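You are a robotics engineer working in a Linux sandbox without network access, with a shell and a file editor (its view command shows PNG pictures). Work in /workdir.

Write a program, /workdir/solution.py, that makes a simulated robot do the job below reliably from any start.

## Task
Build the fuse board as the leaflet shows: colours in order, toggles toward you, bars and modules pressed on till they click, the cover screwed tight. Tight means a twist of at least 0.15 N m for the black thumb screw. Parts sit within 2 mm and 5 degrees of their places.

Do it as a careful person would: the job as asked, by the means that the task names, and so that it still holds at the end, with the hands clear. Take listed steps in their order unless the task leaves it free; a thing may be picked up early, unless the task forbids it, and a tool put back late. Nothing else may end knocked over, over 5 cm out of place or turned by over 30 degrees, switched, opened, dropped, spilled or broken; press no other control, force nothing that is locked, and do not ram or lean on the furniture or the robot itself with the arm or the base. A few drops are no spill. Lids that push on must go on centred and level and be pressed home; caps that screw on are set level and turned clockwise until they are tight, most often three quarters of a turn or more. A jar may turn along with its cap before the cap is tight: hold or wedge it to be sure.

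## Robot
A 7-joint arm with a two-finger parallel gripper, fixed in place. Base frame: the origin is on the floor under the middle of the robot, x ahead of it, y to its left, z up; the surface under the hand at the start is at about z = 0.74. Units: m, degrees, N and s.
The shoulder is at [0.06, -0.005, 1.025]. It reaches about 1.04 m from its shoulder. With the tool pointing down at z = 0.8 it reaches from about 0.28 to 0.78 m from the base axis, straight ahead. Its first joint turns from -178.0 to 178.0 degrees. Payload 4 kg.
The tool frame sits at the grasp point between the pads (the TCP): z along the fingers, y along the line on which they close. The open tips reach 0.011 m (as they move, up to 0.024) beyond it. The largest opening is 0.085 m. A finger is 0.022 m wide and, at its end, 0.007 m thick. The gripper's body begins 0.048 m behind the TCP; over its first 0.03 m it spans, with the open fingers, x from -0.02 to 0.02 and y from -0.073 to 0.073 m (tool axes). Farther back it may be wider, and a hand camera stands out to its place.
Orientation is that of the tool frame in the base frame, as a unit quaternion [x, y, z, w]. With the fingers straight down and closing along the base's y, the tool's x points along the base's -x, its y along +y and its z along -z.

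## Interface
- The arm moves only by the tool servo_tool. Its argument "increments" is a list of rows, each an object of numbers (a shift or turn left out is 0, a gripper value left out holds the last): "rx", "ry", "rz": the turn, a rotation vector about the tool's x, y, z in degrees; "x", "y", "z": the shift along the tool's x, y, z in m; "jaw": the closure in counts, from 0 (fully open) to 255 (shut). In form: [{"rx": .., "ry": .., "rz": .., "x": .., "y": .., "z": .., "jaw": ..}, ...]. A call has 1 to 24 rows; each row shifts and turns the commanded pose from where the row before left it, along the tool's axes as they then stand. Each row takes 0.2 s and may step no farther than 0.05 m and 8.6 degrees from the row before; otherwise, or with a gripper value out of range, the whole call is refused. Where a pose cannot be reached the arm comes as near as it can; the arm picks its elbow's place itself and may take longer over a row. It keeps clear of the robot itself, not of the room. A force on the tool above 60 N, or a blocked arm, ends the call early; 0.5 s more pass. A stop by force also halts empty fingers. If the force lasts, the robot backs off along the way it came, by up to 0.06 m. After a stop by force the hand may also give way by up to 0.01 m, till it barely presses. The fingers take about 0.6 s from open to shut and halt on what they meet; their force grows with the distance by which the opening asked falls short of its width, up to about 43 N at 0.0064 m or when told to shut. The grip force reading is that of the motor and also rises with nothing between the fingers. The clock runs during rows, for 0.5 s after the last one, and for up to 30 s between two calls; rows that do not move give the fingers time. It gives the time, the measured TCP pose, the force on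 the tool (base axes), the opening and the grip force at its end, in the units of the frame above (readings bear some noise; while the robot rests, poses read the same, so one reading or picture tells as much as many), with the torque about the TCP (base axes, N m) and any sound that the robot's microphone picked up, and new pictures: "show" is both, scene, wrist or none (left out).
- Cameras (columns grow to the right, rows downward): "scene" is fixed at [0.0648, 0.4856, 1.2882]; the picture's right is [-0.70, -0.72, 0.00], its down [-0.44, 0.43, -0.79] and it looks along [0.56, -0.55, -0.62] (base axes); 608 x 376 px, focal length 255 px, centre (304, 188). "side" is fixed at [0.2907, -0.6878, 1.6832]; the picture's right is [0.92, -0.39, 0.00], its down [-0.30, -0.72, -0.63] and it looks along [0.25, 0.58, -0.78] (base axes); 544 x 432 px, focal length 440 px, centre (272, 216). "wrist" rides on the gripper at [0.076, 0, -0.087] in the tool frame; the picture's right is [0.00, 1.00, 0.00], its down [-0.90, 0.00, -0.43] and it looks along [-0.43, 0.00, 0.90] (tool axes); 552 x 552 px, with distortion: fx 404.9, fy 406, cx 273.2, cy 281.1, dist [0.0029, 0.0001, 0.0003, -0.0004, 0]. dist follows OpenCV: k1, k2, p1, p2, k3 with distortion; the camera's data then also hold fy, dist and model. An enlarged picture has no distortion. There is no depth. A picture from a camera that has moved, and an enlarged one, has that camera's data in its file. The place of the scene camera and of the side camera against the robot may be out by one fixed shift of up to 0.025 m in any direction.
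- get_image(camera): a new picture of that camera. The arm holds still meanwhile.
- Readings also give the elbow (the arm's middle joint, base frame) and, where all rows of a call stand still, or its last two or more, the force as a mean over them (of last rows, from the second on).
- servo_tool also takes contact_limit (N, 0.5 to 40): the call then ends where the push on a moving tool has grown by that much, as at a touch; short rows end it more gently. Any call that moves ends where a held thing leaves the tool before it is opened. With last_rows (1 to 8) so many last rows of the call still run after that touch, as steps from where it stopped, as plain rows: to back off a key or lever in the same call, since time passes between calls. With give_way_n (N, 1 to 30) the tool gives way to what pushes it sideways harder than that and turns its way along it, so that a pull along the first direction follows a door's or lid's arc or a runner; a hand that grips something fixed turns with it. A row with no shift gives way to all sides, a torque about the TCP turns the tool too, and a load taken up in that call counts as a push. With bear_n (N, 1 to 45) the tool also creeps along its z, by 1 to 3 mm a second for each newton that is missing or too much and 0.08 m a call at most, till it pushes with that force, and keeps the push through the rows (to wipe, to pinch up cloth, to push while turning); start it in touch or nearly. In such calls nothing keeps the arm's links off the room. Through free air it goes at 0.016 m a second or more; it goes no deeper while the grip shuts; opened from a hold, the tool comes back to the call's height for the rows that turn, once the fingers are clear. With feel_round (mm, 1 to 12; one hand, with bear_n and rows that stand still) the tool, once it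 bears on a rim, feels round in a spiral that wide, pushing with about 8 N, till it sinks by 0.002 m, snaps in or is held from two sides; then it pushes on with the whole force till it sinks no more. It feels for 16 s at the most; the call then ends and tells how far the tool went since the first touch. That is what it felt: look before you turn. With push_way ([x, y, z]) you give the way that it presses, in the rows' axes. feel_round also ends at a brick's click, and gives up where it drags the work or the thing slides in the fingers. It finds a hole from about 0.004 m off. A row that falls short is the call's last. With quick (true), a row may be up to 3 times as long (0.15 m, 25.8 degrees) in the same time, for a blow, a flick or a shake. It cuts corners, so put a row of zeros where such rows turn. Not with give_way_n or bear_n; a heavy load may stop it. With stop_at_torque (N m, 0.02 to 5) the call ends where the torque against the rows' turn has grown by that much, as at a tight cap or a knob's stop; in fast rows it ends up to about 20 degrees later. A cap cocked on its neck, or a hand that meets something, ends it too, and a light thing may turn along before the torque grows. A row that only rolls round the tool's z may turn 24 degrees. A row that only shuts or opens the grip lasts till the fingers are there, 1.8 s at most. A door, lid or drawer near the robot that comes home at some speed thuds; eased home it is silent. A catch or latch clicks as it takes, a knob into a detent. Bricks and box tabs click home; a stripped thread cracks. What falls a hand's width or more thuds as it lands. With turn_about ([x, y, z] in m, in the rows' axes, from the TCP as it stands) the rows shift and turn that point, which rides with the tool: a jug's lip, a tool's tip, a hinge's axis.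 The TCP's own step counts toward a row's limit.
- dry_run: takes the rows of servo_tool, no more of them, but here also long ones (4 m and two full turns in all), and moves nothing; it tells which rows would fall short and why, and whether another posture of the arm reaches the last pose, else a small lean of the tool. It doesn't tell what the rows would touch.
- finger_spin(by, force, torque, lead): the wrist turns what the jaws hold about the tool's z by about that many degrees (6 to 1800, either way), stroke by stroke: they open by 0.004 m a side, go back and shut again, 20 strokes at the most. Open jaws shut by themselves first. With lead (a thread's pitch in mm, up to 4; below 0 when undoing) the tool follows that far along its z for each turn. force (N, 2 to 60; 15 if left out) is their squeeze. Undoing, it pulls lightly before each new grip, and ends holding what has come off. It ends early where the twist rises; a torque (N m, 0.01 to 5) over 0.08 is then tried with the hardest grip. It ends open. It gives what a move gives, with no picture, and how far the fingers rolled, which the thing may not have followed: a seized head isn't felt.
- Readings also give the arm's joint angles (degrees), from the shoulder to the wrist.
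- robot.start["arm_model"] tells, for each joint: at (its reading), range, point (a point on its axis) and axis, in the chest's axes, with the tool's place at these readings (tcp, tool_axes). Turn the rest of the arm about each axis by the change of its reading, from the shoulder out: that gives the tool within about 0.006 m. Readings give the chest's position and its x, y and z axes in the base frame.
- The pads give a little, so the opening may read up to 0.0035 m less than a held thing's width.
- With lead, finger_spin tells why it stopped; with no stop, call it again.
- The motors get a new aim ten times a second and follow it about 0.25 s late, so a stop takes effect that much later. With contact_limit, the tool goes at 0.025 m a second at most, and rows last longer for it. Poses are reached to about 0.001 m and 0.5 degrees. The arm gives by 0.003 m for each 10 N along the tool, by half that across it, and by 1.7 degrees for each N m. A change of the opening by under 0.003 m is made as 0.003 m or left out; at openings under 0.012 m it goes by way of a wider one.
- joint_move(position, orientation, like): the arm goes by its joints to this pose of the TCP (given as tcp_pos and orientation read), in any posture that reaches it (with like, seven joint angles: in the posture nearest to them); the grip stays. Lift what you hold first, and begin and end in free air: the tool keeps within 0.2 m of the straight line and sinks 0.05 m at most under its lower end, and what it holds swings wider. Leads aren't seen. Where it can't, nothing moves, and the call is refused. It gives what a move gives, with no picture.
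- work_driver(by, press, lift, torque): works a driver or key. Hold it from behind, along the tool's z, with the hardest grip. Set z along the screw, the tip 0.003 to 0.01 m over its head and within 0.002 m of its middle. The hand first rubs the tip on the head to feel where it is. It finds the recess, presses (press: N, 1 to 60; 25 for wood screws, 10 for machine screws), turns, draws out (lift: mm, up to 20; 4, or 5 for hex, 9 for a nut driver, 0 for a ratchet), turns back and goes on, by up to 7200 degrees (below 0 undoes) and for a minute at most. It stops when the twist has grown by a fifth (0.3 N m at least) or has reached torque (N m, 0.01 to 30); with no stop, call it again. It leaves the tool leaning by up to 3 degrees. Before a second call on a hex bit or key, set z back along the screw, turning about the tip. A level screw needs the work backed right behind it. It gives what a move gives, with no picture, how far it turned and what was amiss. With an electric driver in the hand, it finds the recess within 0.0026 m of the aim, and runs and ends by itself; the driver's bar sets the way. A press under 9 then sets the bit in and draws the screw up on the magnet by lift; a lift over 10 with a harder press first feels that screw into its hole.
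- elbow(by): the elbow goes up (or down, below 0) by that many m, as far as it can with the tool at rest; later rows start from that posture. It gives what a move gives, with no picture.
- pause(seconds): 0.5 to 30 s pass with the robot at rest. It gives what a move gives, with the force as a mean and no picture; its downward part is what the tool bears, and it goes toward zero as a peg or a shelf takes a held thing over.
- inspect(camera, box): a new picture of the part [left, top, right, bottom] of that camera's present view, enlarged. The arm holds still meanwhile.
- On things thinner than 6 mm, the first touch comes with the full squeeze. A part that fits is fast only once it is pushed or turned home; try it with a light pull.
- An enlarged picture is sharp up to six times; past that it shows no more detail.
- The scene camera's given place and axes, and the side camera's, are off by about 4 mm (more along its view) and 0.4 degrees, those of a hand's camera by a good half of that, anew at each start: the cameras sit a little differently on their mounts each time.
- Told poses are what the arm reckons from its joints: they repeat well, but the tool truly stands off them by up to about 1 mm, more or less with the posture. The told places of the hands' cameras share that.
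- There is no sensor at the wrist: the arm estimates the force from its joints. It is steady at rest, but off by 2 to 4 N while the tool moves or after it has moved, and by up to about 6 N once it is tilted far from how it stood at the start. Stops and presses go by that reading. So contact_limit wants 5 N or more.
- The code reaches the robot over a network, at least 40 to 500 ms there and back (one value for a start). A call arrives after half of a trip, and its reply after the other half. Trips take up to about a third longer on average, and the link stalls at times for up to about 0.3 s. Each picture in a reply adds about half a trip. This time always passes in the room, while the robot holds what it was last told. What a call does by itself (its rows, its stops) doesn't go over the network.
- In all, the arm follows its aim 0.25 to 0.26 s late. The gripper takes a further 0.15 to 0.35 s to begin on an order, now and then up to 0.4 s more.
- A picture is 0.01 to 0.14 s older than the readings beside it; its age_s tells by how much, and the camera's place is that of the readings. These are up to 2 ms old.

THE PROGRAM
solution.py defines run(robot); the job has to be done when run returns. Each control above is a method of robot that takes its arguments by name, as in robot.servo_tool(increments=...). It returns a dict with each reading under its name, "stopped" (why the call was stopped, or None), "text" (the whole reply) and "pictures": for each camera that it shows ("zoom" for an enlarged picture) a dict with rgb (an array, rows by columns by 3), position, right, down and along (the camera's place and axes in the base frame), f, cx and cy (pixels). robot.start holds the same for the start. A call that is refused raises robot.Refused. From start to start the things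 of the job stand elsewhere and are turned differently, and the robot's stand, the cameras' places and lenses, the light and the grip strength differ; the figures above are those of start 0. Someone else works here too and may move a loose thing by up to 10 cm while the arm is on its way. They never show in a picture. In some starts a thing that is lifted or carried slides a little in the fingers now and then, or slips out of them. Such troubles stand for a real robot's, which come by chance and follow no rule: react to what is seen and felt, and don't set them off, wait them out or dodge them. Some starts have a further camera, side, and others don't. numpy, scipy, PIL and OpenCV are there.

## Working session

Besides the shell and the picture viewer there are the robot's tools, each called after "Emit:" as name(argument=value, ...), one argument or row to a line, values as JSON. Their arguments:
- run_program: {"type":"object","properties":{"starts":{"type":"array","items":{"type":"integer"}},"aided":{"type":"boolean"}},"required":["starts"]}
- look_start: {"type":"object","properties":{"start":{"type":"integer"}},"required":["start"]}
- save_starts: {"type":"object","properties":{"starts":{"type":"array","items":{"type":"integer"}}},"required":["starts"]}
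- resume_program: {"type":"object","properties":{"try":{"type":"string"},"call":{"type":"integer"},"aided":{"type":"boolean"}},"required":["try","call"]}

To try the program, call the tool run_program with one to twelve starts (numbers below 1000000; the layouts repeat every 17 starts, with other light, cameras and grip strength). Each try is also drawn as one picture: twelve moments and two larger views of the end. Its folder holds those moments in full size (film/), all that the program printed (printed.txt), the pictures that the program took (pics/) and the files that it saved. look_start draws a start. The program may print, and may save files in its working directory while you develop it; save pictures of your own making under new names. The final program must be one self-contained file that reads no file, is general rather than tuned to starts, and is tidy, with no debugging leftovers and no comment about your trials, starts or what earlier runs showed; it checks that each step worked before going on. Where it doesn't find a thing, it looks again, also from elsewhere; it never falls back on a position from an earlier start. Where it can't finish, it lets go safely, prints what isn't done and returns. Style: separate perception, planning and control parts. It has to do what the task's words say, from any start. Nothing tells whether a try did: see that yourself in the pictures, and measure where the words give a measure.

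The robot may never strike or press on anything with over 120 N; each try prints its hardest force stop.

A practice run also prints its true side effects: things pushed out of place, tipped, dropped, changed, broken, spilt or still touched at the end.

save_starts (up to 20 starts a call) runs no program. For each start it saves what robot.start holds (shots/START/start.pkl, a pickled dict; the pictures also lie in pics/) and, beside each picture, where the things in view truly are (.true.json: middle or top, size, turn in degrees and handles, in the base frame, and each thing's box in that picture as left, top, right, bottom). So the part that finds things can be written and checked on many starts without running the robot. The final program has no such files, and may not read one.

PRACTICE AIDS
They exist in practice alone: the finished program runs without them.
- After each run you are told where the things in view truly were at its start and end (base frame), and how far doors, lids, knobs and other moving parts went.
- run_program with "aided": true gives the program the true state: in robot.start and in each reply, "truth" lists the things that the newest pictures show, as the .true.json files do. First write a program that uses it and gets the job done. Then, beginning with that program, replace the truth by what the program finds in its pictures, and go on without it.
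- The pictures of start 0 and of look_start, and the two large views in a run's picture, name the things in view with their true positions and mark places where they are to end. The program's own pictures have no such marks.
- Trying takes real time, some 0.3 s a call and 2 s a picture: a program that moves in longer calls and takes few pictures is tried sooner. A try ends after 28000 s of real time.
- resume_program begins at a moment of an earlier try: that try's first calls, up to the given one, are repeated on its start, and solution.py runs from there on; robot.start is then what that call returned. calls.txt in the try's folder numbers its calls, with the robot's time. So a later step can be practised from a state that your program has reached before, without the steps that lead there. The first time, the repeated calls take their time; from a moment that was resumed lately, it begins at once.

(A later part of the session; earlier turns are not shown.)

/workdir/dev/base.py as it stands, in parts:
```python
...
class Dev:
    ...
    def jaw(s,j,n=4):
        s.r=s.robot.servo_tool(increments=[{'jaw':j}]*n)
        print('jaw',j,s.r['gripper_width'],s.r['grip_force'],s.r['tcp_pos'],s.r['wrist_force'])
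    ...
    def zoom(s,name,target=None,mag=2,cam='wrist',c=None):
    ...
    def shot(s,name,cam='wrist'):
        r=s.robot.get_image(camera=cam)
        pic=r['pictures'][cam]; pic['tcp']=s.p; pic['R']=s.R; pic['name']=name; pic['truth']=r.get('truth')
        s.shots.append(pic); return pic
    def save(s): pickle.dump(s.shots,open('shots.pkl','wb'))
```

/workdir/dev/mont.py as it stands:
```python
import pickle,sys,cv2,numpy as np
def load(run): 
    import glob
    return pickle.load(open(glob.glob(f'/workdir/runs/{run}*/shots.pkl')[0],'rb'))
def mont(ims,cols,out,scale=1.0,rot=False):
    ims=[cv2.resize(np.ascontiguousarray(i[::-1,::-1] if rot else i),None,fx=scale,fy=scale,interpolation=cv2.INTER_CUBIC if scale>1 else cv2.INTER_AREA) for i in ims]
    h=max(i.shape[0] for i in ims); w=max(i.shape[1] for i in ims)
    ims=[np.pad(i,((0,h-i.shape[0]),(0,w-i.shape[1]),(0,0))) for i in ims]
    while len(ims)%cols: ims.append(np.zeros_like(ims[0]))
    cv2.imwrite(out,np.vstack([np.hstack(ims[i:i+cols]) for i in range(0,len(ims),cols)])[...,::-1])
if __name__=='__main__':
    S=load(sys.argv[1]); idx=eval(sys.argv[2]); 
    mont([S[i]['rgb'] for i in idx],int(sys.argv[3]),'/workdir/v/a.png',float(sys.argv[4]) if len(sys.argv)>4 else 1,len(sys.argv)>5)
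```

Emit:
run_program(
  starts=[0],
)

```text
start 0: the program ran to its end; ended at 78 s after 56 calls; force stops 0; side effects: none; picture: runs/005_start0/film.png
truly, at the start (base frame, m): fuse board case middle [0.655, -0.07, 0.784], turned -90.0 degrees; black cable entry middle [0.567, -0.246, 0.762], turned -175.0 degrees; black cable entry middle [0.608, -0.347, 0.762], turned -93.0 degrees; black cable entry middle [0.604, -0.411, 0.762], turned -93.0 degrees; black cable entry middle [0.601, -0.475, 0.762], turned -93.0 degrees; white fuse board cover middle [0.736, -0.386, 0.776], turned -93.0 degrees; red isolator module middle [0.768, 0.348, 0.789], turned -90.0 degrees; teal leakage module middle [0.768, 0.274, 0.789], turned -90.0 degrees; black breaker module middle [0.654, 0.313, 0.789], turned -90.0 degrees; yellow breaker module middle [0.654, 0.172, 0.789], turned -90.0 degrees; blue breaker module middle [0.654, 0.219, 0.789], turned -90.0 degrees; orange breaker module middle [0.654, 0.125, 0.789], turned -90.0 degrees; purple breaker module middle [0.654, 0.36, 0.789], turned -90.0 degrees; green breaker module middle [0.654, 0.266, 0.789], turned -90.0 degrees; grey blank module middle [0.819, 0.19, 0.758], turned 9.0 degrees; grey blank module middle [0.768, 0.15, 0.785], turned -90.0 degrees
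truly, at the end (base frame, m): fuse board case middle [0.655, -0.07, 0.784], turned -90.0 degrees; black cable entry middle [0.567, -0.246, 0.762], turned -175.0 degrees; black cable entry middle [0.608, -0.347, 0.762], turned -93.0 degrees; black cable entry middle [0.604, -0.411, 0.762], turned -93.0 degrees; black cable entry middle [0.601, -0.475, 0.762], turned -93.0 degrees; white fuse board cover middle [0.736, -0.386, 0.776], turned -93.0 degrees; red isolator module middle [0.768, 0.348, 0.789], turned -90.0 degrees; teal leakage module middle [0.768, 0.274, 0.789], turned -90.0 degrees; black breaker module middle [0.654, 0.313, 0.789], turned -90.0 degrees; yellow breaker module middle [0.654, 0.172, 0.789], turned -90.0 degrees; blue breaker module middle [0.654, 0.219, 0.789], turned -90.0 degrees; orange breaker module middle [0.654, 0.125, 0.789], turned -90.0 degrees; purple breaker module middle [0.654, 0.36, 0.789], turned -90.0 degrees; green breaker module middle [0.654, 0.266, 0.789], turned -90.0 degrees; grey blank module middle [0.819, 0.19, 0.758], turned 9.0 degrees; grey blank module middle [0.768, 0.15, 0.785], turned -90.0 degrees
, 82.1] stop None
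t=40.3 move [ 0.5535 -0.246   0.9331] err [ 0.5 -0.3  1.9] 0.31deg F [-0.9, 1.0, 0.3] M [-0.05, -0.11, -0.03] w 0.0853 q [-49.4, 67.8, -85.8, 58.4, 67.0, 108.1, 169.7] stop None
t=43.1 move [ 0.5258 -0.1329  0.8844] err [-0.2 -0.1  0.6] 0.38deg F [-0.6, -0.5, -0.1] M [-0.07, -0.02, -0.02] w 0.0853 q [-24.9, 35.8, -38.7, 108.5, 65.8, 57.6, 57.8] stop None
t=45.6 move [ 0.4365 -0.246   0.8735] err [-0.2 -0.1 -0.6] 0.27deg F [-1.8, 0.2, -0.8] M [-0.13, -0.29, -0.12] w 0.0853 q [-82.3, 31.7, -42.4, 127.1, 135.7, -6.4, 92.3] stop None
t=48.8 move [ 0.5947 -0.3447  0.9331] err [-0.3  0.4 -0. ] 0.12deg F [-0.2, -0.1, -0.5] M [0.0, 0.05, -0.1] w 0.0853 q [-26.6, 62.7, 23.4, 24.6, 164.1, -103.7, 26.9] stop None
t=52.0 move [ 0.4775 -0.347   0.8735] err [ 1.4  0.2 -0.5] 0.51deg F [-1.2, -0.3, 0.3] M [0.0, -0.16, -0.17] w 0.0853 q [-62.8, 34.2, -10.9, 108.3, 126.5, -27.5, 100.6] stop None
t=55.7 move [ 0.5668 -0.2339  0.8844] err [-1.3  0.  -1. ] 0.52deg F [-1.4, 0.8, 0.9] M [-0.17, -0.12, 0.02] w 0.0853 q [31.2, 58.2, 78.8, 101.5, 125.3, -45.0, -9.5] stop None
t=58.9 move [ 0.5067 -0.3397  0.9211] err [ 0.5 -0.   0.3] 0.45deg F [-0.4, -0.3, 0.1] M [-0.02, -0.04, -0.08] w 0.0853 q [-13.5, 54.3, 54.2, 59.6, 145.8, -90.6, 47.6] stop None
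t=61.1 move [ 0.3997 -0.342   0.8724] err [-0.8  0.2 -0.7] 0.03deg F [-1.4, 0.2, -0.5] M [-0.06, -0.2, -0.11] w 0.0853 q [-43.8, 29.9, 24.4, 115.3, 115.5, -43.1, 115.5] stop None
t=64.8 move [ 0.4991 -0.2235  0.8724] err [0.2 0.3 0.6] 0.09deg F [-1.3, 1.2, 0.2] M [-0.18, -0.07, 0.04] w 0.0853 q [36.7, 62.8, 87.2, 110.7, 120.8, -49.2, -12.0] stop None
t=67.4 move [ 0.4956 -0.4603  0.9212] err [-0.5 -0.7 -0.1] 0.33deg F [-0.4, 0.0, -0.2] M [-0.05, 0.05, 0.0] w 0.0853 q [-27.9, 57.4, 54.4, 50.6, 137.4, -88.2, 46.7] stop None
t=69.2 move [ 0.4157 -0.475   0.8774] err [ 0.6  1.4 -0.4] 0.12deg F [-1.7, 0.5, 0.0] M [-0.15, -0.19, -0.14] w 0.0853 q [-54.0, 41.3, 21.2, 89.5, 125.3, -53.8, 103.8] stop None
t=72.9 move [ 0.5151 -0.3565  0.8774] err [-0.8 -1.3  1.1] 0.18deg F [-1.3, 0.2, 0.6] M [-0.16, -0.13, -0.03] w 0.0853 q [15.7, 60.8, 80.0, 99.4, 119.3, -47.1, -2.8] stop None
t=75.9 move [ 0.6687 -0.3741  1.0106] err [-20.3   1.7 -16.1] 9.61deg F [-0.8, -0.3, 0.0] M [0.03, -0.04, -0.1] w 0.0853 q [-27.4, 64.3, 57.0, 10.5, 127.4, -106.2, 18.2] stop None
t=78.1 move [ 0.6363 -0.2671  0.961 ] err [-0.7 -0.5 -0.9] 0.26deg F [-0.8, -0.1, -0.1] M [0.0, -0.18, -0.02] w 0.0853 q [17.5, 50.9, 74.4, 82.4, 127.7, -58.4, 8.1] stop None
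```

```bash
cd /workdir; cat runs/005*/calls.txt | tail -1;  python3 dev/mont.py 005 "range(0,12)" 3 0.9 r; cp v/a.png v/b.png; python3 dev/mont.py 005 "range(12,28)" 4 0.85 r
```

```text
56 78.2 s inspect
```

View /workdir/v/b.png

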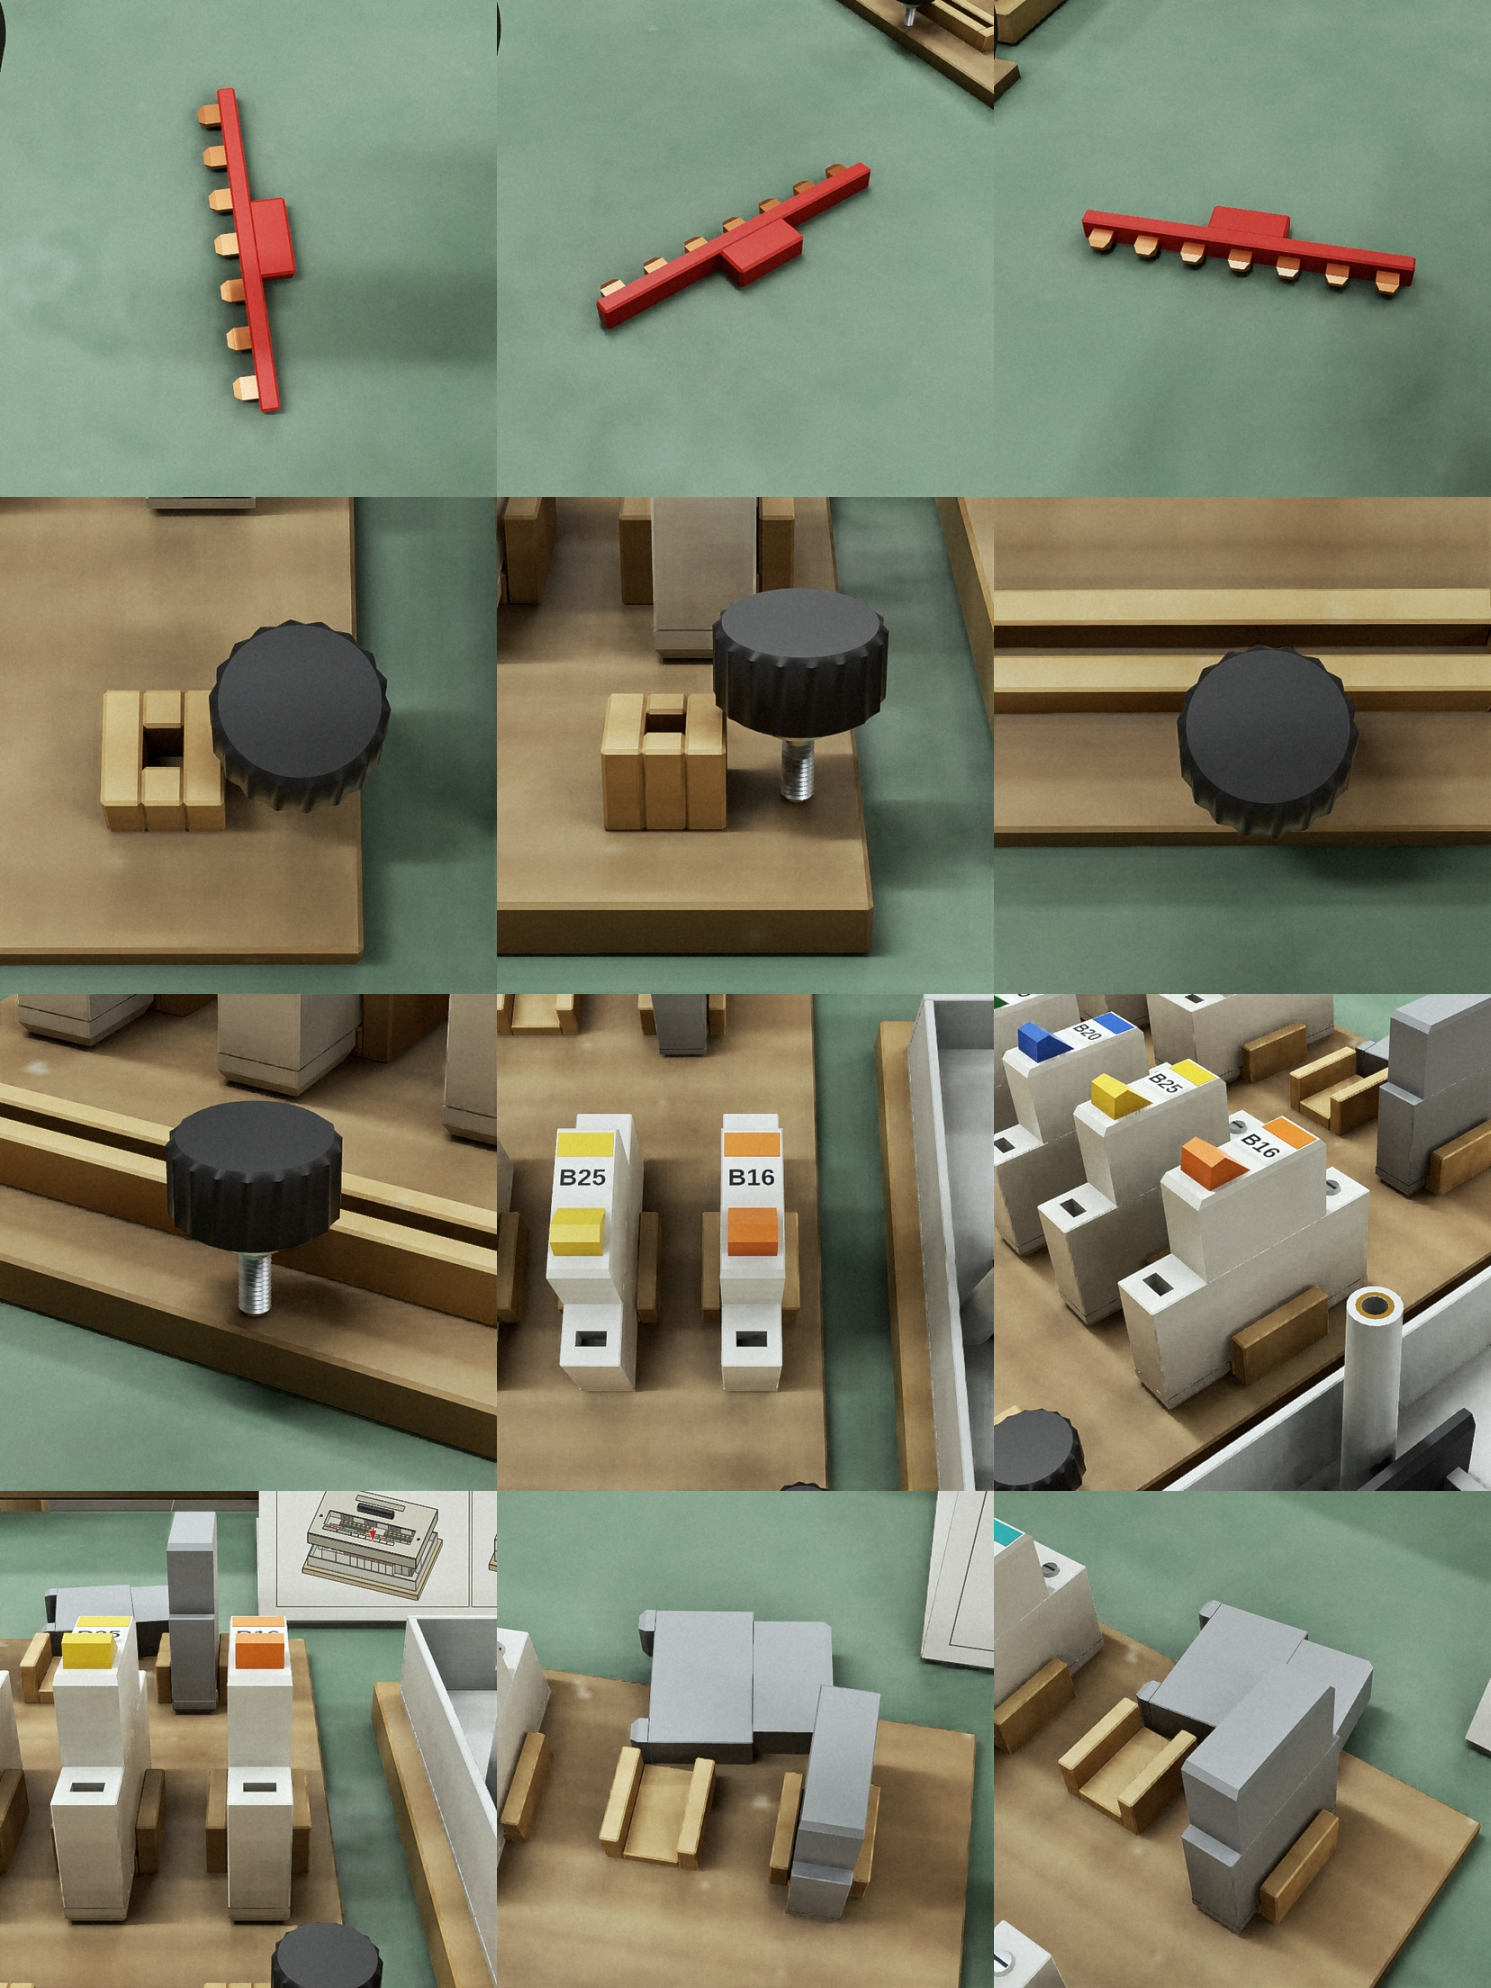

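View /workdir/v/a.png

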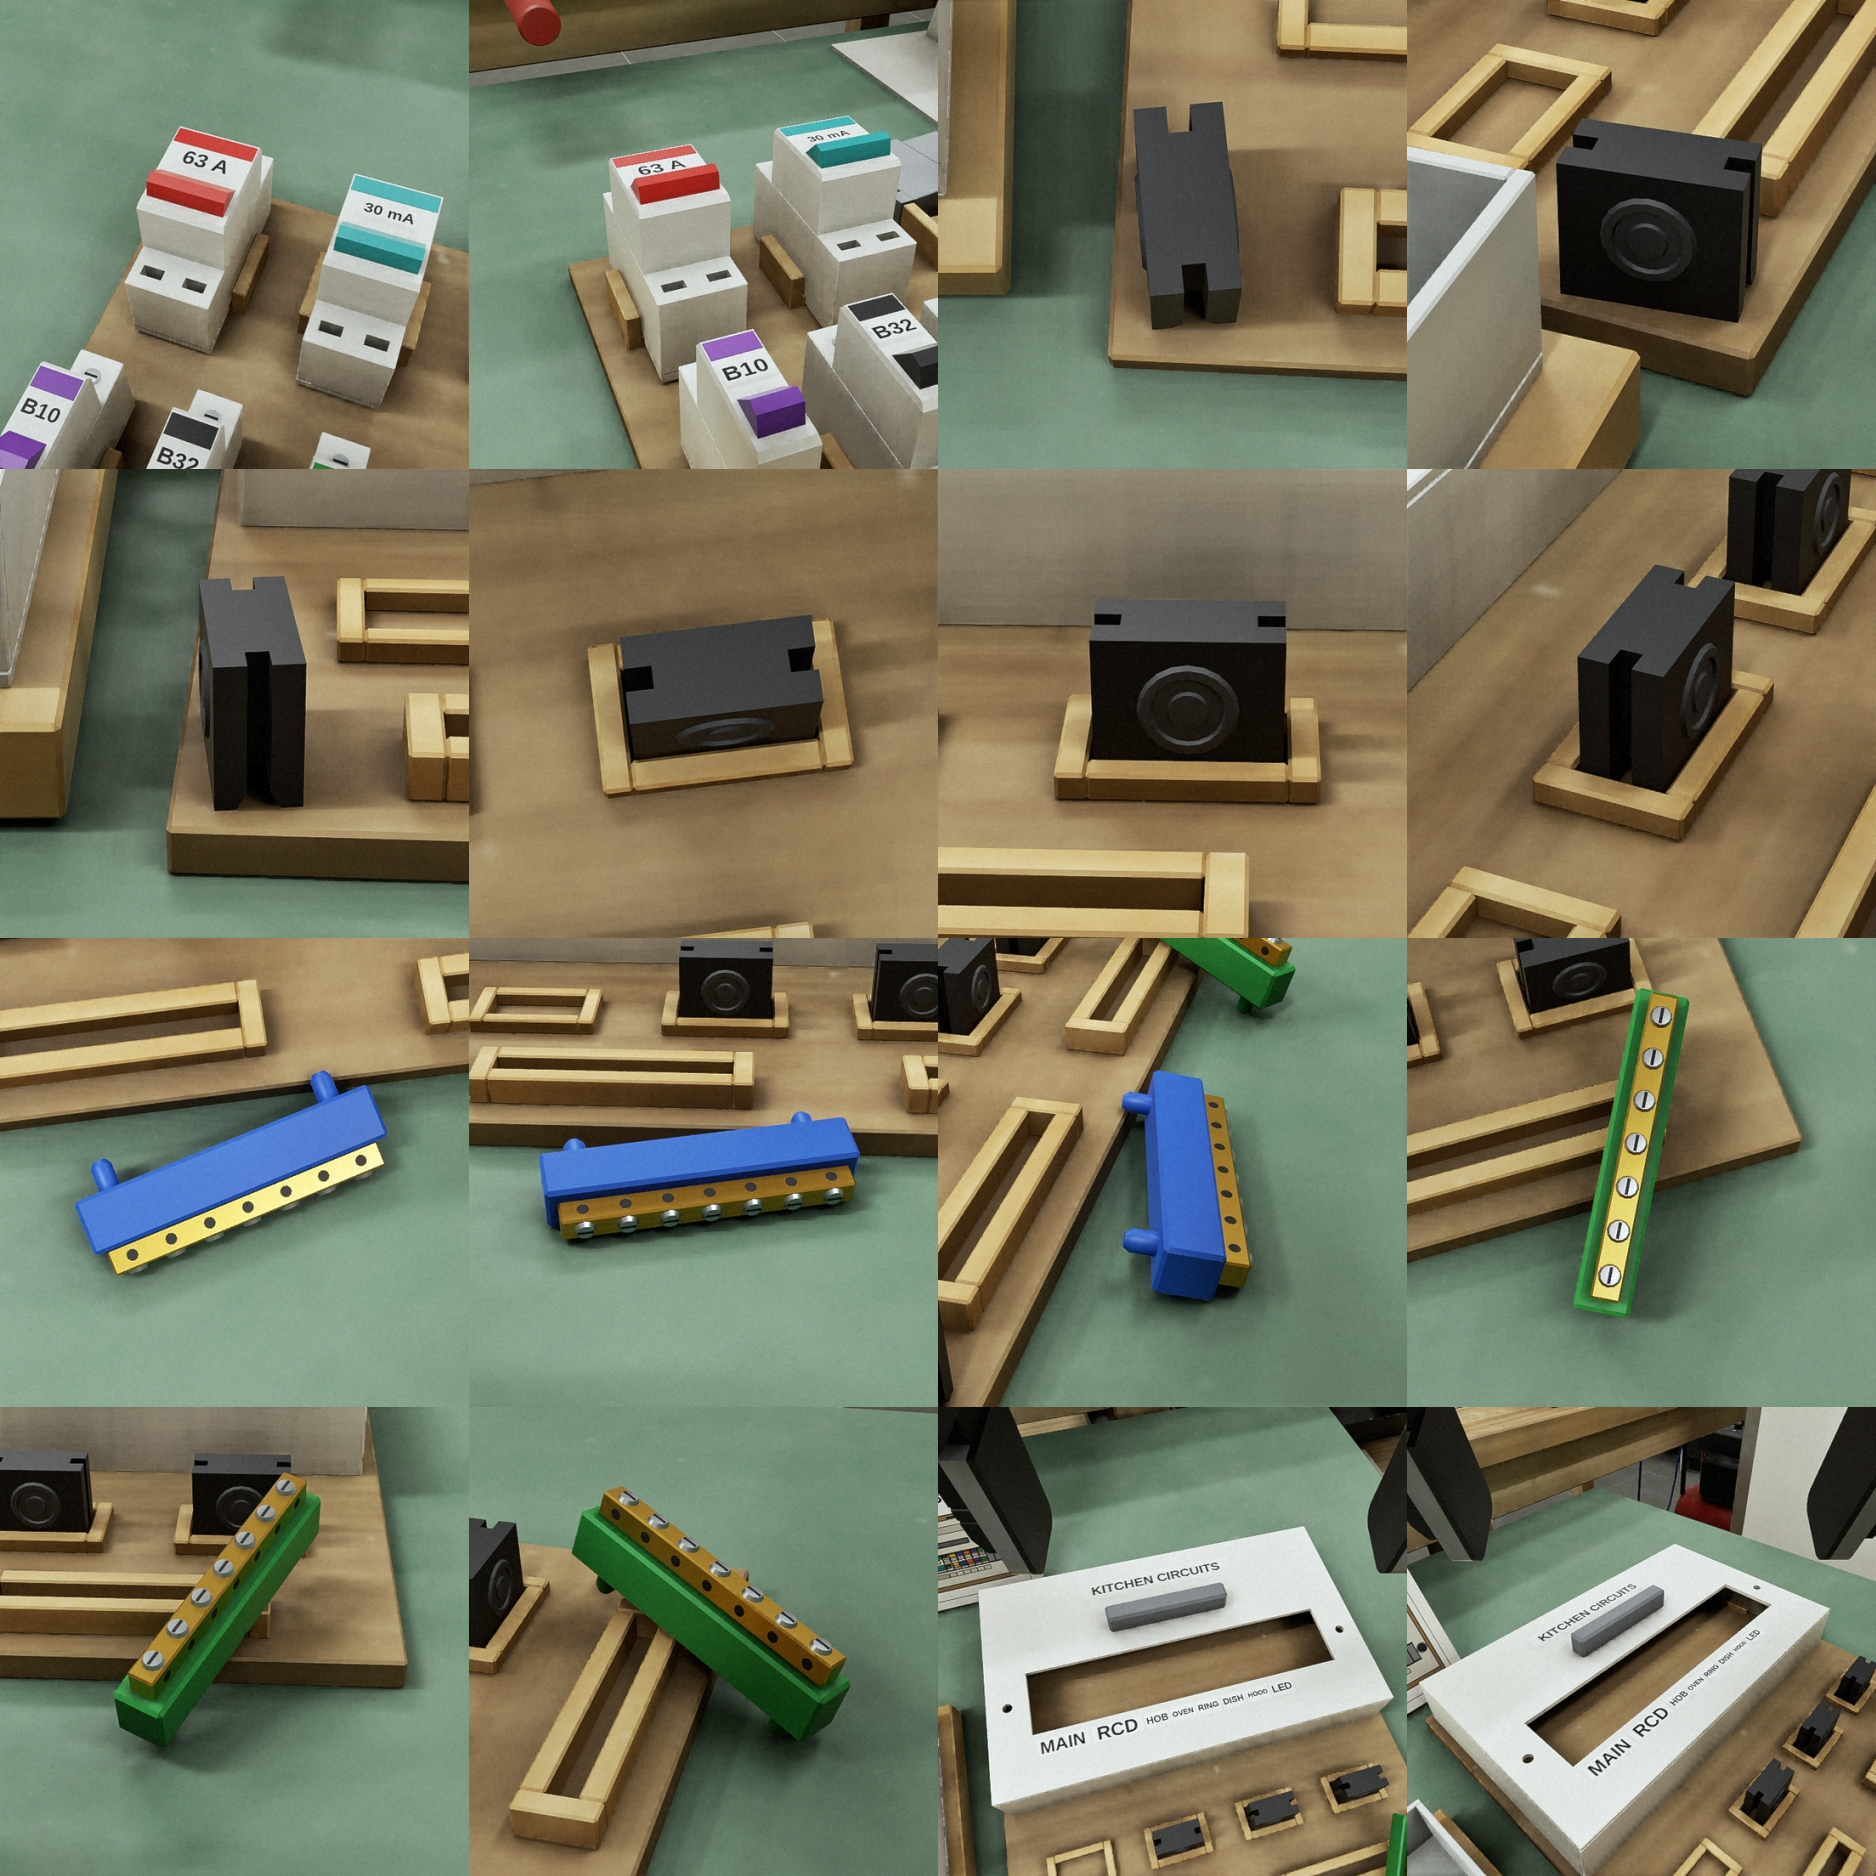

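```bash
cd /workdir; cat > dev/e1.py <<'EOF'
def run(robot):
    t0=time.time()
    d=Dev(robot)
    def st(rows,**k):
        d.r=robot.servo_tool(increments=rows,**k); return d.r
    def pr(tag): print(tag,d.r['time'],d.r['tcp_pos'],d.r['orientation'],d.r['wrist_force'],d.r['joint angles'],round(time.time()-t0,1))
    d.r=robot.joint_move(position=[0.42,0.05,0.95],orientation=[0,1,0,0],like=[0,15,0,100,0,60,170]); pr('jm')
    print(d.r['text'])
    for i in range(3): st([{}]); pr('zero')
    for i in range(4): st([{'x':0.0003}]); pr('x.3')
    st([{'z':0.04}]*2); pr('down')
    st([{}]); pr('zero')
    st([{'y':0.04}]*3); pr('y')
    st([{}]*3); pr('zero')
    st([{'y':-0.04}]*3); pr('-y')
    st([{}]*3); pr('zero')
    st([{'z':-0.04}]*2); pr('up')
    for j in (0,60,120,180,215,255):
        d.jaw(j,1); print(d.r['time']); d.shot(f'j{j}')['width']=d.r['gripper_width']
    d.zoom('shut',c=(273,400),mag=3)
    print(robot.dry_run(increments=[{'x':-0.5}])['text'])
    d.save()
    print('real',time.time()-t0,time.time())
EOF
cat dev/base.py dev/e1.py > solution.py
```

```text
(no output)
```

Emit:
run_program(
  starts=[0,1],
)

```text
start 0: the program ran to its end; ended at 22 s after 29 calls; force stops 0; side effects: none; picture: runs/006_start0/film.png
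truly, at the start (base frame, m): fuse board case middle [0.655, -0.07, 0.784], turned -90.0 degrees; black cable entry middle [0.567, -0.246, 0.762], turned -175.0 degrees; black cable entry middle [0.608, -0.347, 0.762], turned -93.0 degrees; black cable entry middle [0.604, -0.411, 0.762], turned -93.0 degrees; black cable entry middle [0.601, -0.475, 0.762], turned -93.0 degrees; white fuse board cover middle [0.736, -0.386, 0.776], turned -93.0 degrees; red isolator module middle [0.768, 0.348, 0.789], turned -90.0 degrees; teal leakage module middle [0.768, 0.274, 0.789], turned -90.0 degrees; black breaker module middle [0.654, 0.313, 0.789], turned -90.0 degrees; yellow breaker module middle [0.654, 0.172, 0.789], turned -90.0 degrees; blue breaker module middle [0.654, 0.219, 0.789], turned -90.0 degrees; orange breaker module middle [0.654, 0.125, 0.789], turned -90.0 degrees; purple breaker module middle [0.654, 0.36, 0.789], turned -90.0 degrees; green breaker module middle [0.654, 0.266, 0.789], turned -90.0 degrees; grey blank module middle [0.819, 0.19, 0.758], turned 9.0 degrees; grey blank module middle [0.768, 0.15, 0.785], turned -90.0 degrees
truly, at the end (base frame, m): fuse board case middle [0.655, -0.07, 0.784], turned -90.0 degrees; black cable entry middle [0.567, -0.246, 0.762], turned -175.0 degrees; black cable entry middle [0.608, -0.347, 0.762], turned -93.0 degrees; black cable entry middle [0.604, -0.411, 0.762], turned -93.0 degrees; black cable entry middle [0.601, -0.475, 0.762], turned -93.0 degrees; white fuse board cover middle [0.736, -0.386, 0.776], turned -93.0 degrees; red isolator module middle [0.768, 0.348, 0.789], turned -90.0 degrees; teal leakage module middle [0.768, 0.274, 0.789], turned -90.0 degrees; black breaker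 module middle [0.654, 0.313, 0.789], turned -90.0 degrees; yellow breaker module middle [0.654, 0.172, 0.789], turned -90.0 degrees; blue breaker module middle [0.654, 0.219, 0.789], turned -90.0 degrees; orange breaker module middle [0.654, 0.125, 0.789], turned -90.0 degrees; purple breaker module middle [0.654, 0.36, 0.789], turned -90.0 degrees; green breaker module middle [0.654, 0.266, 0.789], turned -90.0 degrees; grey blank module middle [0.819, 0.19, 0.758], turned 9.0 degrees; grey blank module middle [0.768, 0.15, 0.785], turned -90.0 degrees
t position: [-0.0001, -0.0, 1.0248]
chest axes: [[1.0, 0.0, 0.0], [0.0, 1.0, 0.0], [0.0, 0.0, 1.0]]
zero 2.9 [0.4201, 0.0499, 0.9501] [-0.001, 1.0, 0.001, -0.001] [-0.9, 1.0, 0.4] [-1.6, 14.6, -11.3, 109.2, 3.3, 56.6, 168.9] 2.6
zero 3.6 [0.4201, 0.0499, 0.9501] [-0.001, 1.0, 0.001, -0.001] [-0.9, 1.0, 0.4] [-1.6, 14.6, -11.3, 109.2, 3.3, 56.6, 169.0] 3.3
zero 4.4 [0.4201, 0.0499, 0.9501] [-0.001, 1.0, 0.001, -0.001] [-1.0, 1.0, 0.4] [-1.6, 14.6, -11.3, 109.2, 3.3, 56.6, 169.0] 3.9
x.3 5.2 [0.4201, 0.0499, 0.9501] [-0.001, 1.0, 0.001, -0.001] [-0.9, 1.0, 0.3] [-1.6, 14.6, -11.3, 109.2, 3.3, 56.6, 169.0] 4.6
x.3 6.0 [0.4197, 0.0505, 0.9498] [-0.001, 1.0, 0.001, -0.001] [-1.3, 0.9, 0.4] [-1.5, 14.5, -11.3, 109.3, 3.3, 56.5, 168.8] 6.0
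x.3 6.7 [0.4187, 0.0498, 0.9499] [-0.001, 1.0, 0.001, -0.001] [-1.0, -0.4, 0.7] [-1.6, 14.4, -11.3, 109.5, 3.2, 56.5, 169.0] 6.6
x.3 7.5 [0.4187, 0.0499, 0.9499] [-0.001, 1.0, 0.001, -0.001] [-0.9, -0.3, 0.7] [-1.6, 14.4, -11.3, 109.5, 3.2, 56.5, 168.9] 7.2
down 8.4 [0.4185, 0.0499, 0.8707] [-0.001, 1.0, 0.001, -0.001] [0.3, -0.4, 0.7] [-0.8, 22.3, -10.9, 116.7, 6.1, 41.7, 166.2] 8.1
zero 9.2 [0.4184, 0.0498, 0.8705] [-0.001, 1.0, 0.001, -0.001] [-0.2, -0.3, 0.5] [-0.8, 22.2, -10.9, 116.8, 6.1, 41.5, 166.2] 8.7
y 10.4 [0.4184, 0.1702, 0.8699] [-0.001, 1.0, -0.002, -0.001] [-0.5, 0.6, 0.2] [15.9, 26.1, -12.8, 110.4, 8.1, 44.5, 146.8] 9.7
zero 11.6 [0.4186, 0.1698, 0.8701] [-0.001, 1.0, 0.001, 0.0] [0.2, 0.4, -0.2] [15.6, 26.0, -13.0, 110.6, 8.0, 44.3, 147.2] 11.4
-y 12.7 [0.4186, 0.0493, 0.8707] [-0.002, 1.0, 0.003, 0.0] [-0.4, 1.1, -0.2] [-1.6, 22.2, -11.6, 116.8, 6.1, 41.5, 166.4] 12.5
zero 13.9 [0.4188, 0.0498, 0.8707] [-0.001, 1.0, 0.001, -0.001] [-0.3, 1.5, 0.0] [-1.2, 22.3, -11.4, 116.7, 6.4, 41.6, 165.9] 13.5
up 14.8 [0.418, 0.0501, 0.9506] [-0.001, 1.0, 0.001, 0.001] [-1.0, 0.7, -0.1] [-3.4, 14.4, -13.5, 109.5, 3.9, 56.5, 168.2] 14.4
jaw 0 0.0853 0.1 [0.4182, 0.0498, 0.9502] [-1.1, 0.4, -0.1]
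15.6
jaw 60 0.0653 0.1 [0.4182, 0.0498, 0.9501] [-1.1, 0.4, -0.2]
16.9
jaw 120 0.0452 0.1 [0.4182, 0.0498, 0.9502] [-1.1, 0.3, -0.2]
17.9
jaw 180 0.0252 0.0 [0.4182, 0.0498, 0.9502] [-1.1, 0.4, -0.2]
19.1
jaw 215 0.0133 0.0 [0.4182, 0.0498, 0.9502] [-1.2, 0.4, -0.2]
20.4
jaw 255 0.0 32.8 [0.4182, 0.0498, 0.9502] [-1.1, 0.4, -0.1]
21.7
would fall short: row 1 (row 1: joint 4, 7 at its end (1 is at the shoulder); short by 0.162 m and 0.0 degrees; no clear posture reaches the last pose from here)
real 33.79770255088806 1798297791.2697

start 1: the program ran to its end; ended at 36 s after 29 calls; force stops 0; side effects: none; picture: runs/006_start1/film.png
truly, at the start (base frame, m): fuse board case middle [0.673, -0.137, 0.784], turned -8.0 degrees; black cable entry middle [0.604, -0.337, 0.762], turned -90.0 degrees; black cable entry middle [0.604, -0.401, 0.762], turned -90.0 degrees; black cable entry middle [0.604, -0.465, 0.762], turned -90.0 degrees; black cable entry middle [0.497, -0.291, 0.753], turned -83.0 degrees; white fuse board cover middle [0.734, -0.433, 0.776], turned -90.0 degrees; red isolator module middle [0.763, 0.28, 0.789], turned -94.0 degrees; teal leakage module middle [0.757, 0.207, 0.789], turned -94.0 degrees; black breaker module middle [0.646, 0.254, 0.789], turned -94.0 degrees; yellow breaker module middle [0.635, 0.114, 0.789], turned -94.0 degrees; blue breaker module middle [0.639, 0.161, 0.789], turned -94.0 degrees; orange breaker module middle [0.632, 0.067, 0.789], turned -94.0 degrees; purple breaker module middle [0.65, 0.301, 0.789], turned -94.0 degrees; green breaker module middle [0.643, 0.208, 0.789], turned -94.0 degrees; grey blank module middle [0.752, 0.139, 0.785], turned -94.0 degrees; grey blank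 module middle [0.778, 0.038, 0.758], turned -52.0 degrees
truly, at the end (base frame, m): fuse board case middle [0.673, -0.137, 0.784], turned -8.0 degrees; black cable entry middle [0.604, -0.337, 0.762], turned -90.0 degrees; black cable entry middle [0.604, -0.401, 0.762], turned -90.0 degrees; black cable entry middle [0.604, -0.465, 0.762], turned -90.0 degrees; black cable entry middle [0.497, -0.291, 0.753], turned -83.0 degrees; white fuse board cover middle [0.734, -0.433, 0.776], turned -90.0 degrees; red isolator module middle [0.763, 0.28, 0.789], turned -94.0 degrees; teal leakage module middle [0.757, 0.207, 0.789], turned -94.0 degrees; black breaker module middle [0.646, 0.254, 0.789], turned -94.0 degrees; yellow breaker module middle [0.635, 0.114, 0.789], turned -94.0 degrees; blue breaker module middle [0.639, 0.161, 0.789], turned -94.0 degrees; orange breaker module middle [0.632, 0.067, 0.789], turned -94.0 degrees; purple breaker module middle [0.65, 0.301, 0.789], turned -94.0 degrees; green breaker module middle [0.643, 0.208, 0.789], turned -94.0 degrees; grey blank module middle [0.752, 0.139, 0.785], turned -94.0 degrees; grey blank module middle [0.778, 0.038, 0.758], turned -52.0 degrees
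0.0001, 0.0001, 1.0248]
chest axes: [[1.0, 0.0, 0.0], [0.0, 1.0, 0.0], [0.0, 0.0, 1.0]]
zero 4.3 [0.4196, 0.0498, 0.9497] [-0.001, 1.0, 0.001, -0.001] [-0.1, 1.3, 0.3] [-1.3, 14.5, -11.1, 109.2, 3.2, 56.7, 169.0] 3.5
zero 5.4 [0.4197, 0.0498, 0.9498] [-0.001, 1.0, 0.001, -0.001] [-0.1, 1.3, 0.3] [-1.3, 14.5, -11.1, 109.2, 3.2, 56.7, 169.0] 4.3
zero 6.6 [0.4197, 0.0498, 0.9498] [-0.001, 1.0, 0.001, -0.001] [-0.1, 1.3, 0.3] [-1.4, 14.5, -11.1, 109.2, 3.2, 56.7, 169.0] 6.0
x.3 7.7 [0.4197, 0.0498, 0.9498] [-0.001, 1.0, 0.001, -0.001] [-0.1, 1.3, 0.4] [-1.4, 14.5, -11.1, 109.2, 3.2, 56.6, 169.0] 6.9
x.3 8.9 [0.4197, 0.0498, 0.9498] [-0.001, 1.0, 0.001, -0.001] [-0.1, 1.3, 0.3] [-1.4, 14.5, -11.1, 109.2, 3.2, 56.6, 169.0] 7.9
x.3 10.0 [0.4196, 0.0498, 0.9497] [-0.001, 1.0, 0.001, -0.001] [-0.1, 1.3, 0.4] [-1.4, 14.5, -11.1, 109.2, 3.2, 56.7, 169.0] 8.8
x.3 11.2 [0.4187, 0.0495, 0.9496] [-0.001, 1.0, 0.001, -0.001] [0.9, 1.2, 0.2] [-1.4, 14.4, -11.1, 109.4, 3.2, 56.6, 169.0] 9.9
down 12.5 [0.4185, 0.0497, 0.8698] [-0.001, 1.0, 0.001, -0.002] [-0.5, 0.6, 1.1] [-0.6, 22.3, -10.7, 116.7, 5.9, 41.6, 166.3] 11.8
zero 13.7 [0.4186, 0.0497, 0.8699] [-0.001, 1.0, 0.001, -0.001] [-0.4, 0.1, 1.2] [-0.6, 22.3, -10.7, 116.8, 6.0, 41.6, 166.3] 12.7
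y 15.3 [0.4185, 0.1702, 0.8698] [-0.001, 1.0, 0.0, -0.001] [-0.7, -0.5, -0.7] [15.8, 26.0, -12.7, 110.4, 7.9, 44.5, 147.2] 14.3
zero 16.9 [0.4184, 0.1698, 0.8699] [-0.001, 1.0, 0.001, -0.001] [-0.7, -0.4, -0.6] [15.7, 26.0, -12.8, 110.5, 7.8, 44.4, 147.3] 15.4
-y 18.4 [0.4188, 0.0492, 0.8706] [-0.001, 1.0, 0.003, -0.001] [0.0, 1.0, 0.0] [-3.2, 22.4, -13.7, 116.7, 7.3, 41.7, 165.1] 17.6
zero 19.9 [0.4191, 0.0498, 0.8705] [-0.001, 1.0, 0.001, -0.001] [-0.2, 1.4, -0.2] [-2.8, 22.5, -13.5, 116.6, 7.6, 41.8, 164.7] 19.1
up 21.3 [0.4189, 0.0506, 0.9509] [-0.001, 1.0, 0.001, 0.001] [0.1, 1.0, -0.6] [-3.3, 14.4, -13.5, 109.3, 3.9, 56.6, 168.2] 20.2
jaw 0 0.0853 0.1 [0.4186, 0.0504, 0.9503] [-0.5, 1.0, -0.7]
22.4
jaw 60 0.0653 0.0 [0.4186, 0.0503, 0.9503] [-0.4, 1.0, -0.7]
24.6
jaw 120 0.0452 0.1 [0.4187, 0.0503, 0.9503] [-0.4, 1.0, -0.7]
26.8
jaw 180 0.0253 0.1 [0.4187, 0.0503, 0.9503] [-0.4, 0.9, -0.7]
29.0
jaw 215 0.0132 0.1 [0.4187, 0.0503, 0.9503] [-0.4, 0.9, -0.7]
31.6
jaw 255 0.0 29.1 [0.4187, 0.0503, 0.9503] [-0.4, 1.0, -0.6]
33.8
would fall short: row 1 (row 1: joint 4, 7 at its end (1 is at the shoulder); short by 0.162 m and 0.0 degrees; no clear posture reaches the last pose from here)
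real 45.34937310218811 1798297805.5450513
```

```bash
cd /workdir; python3 dev/mont.py 006 "[0,2,4,5,6]" 3 0.9
```

```text
(no output)
```

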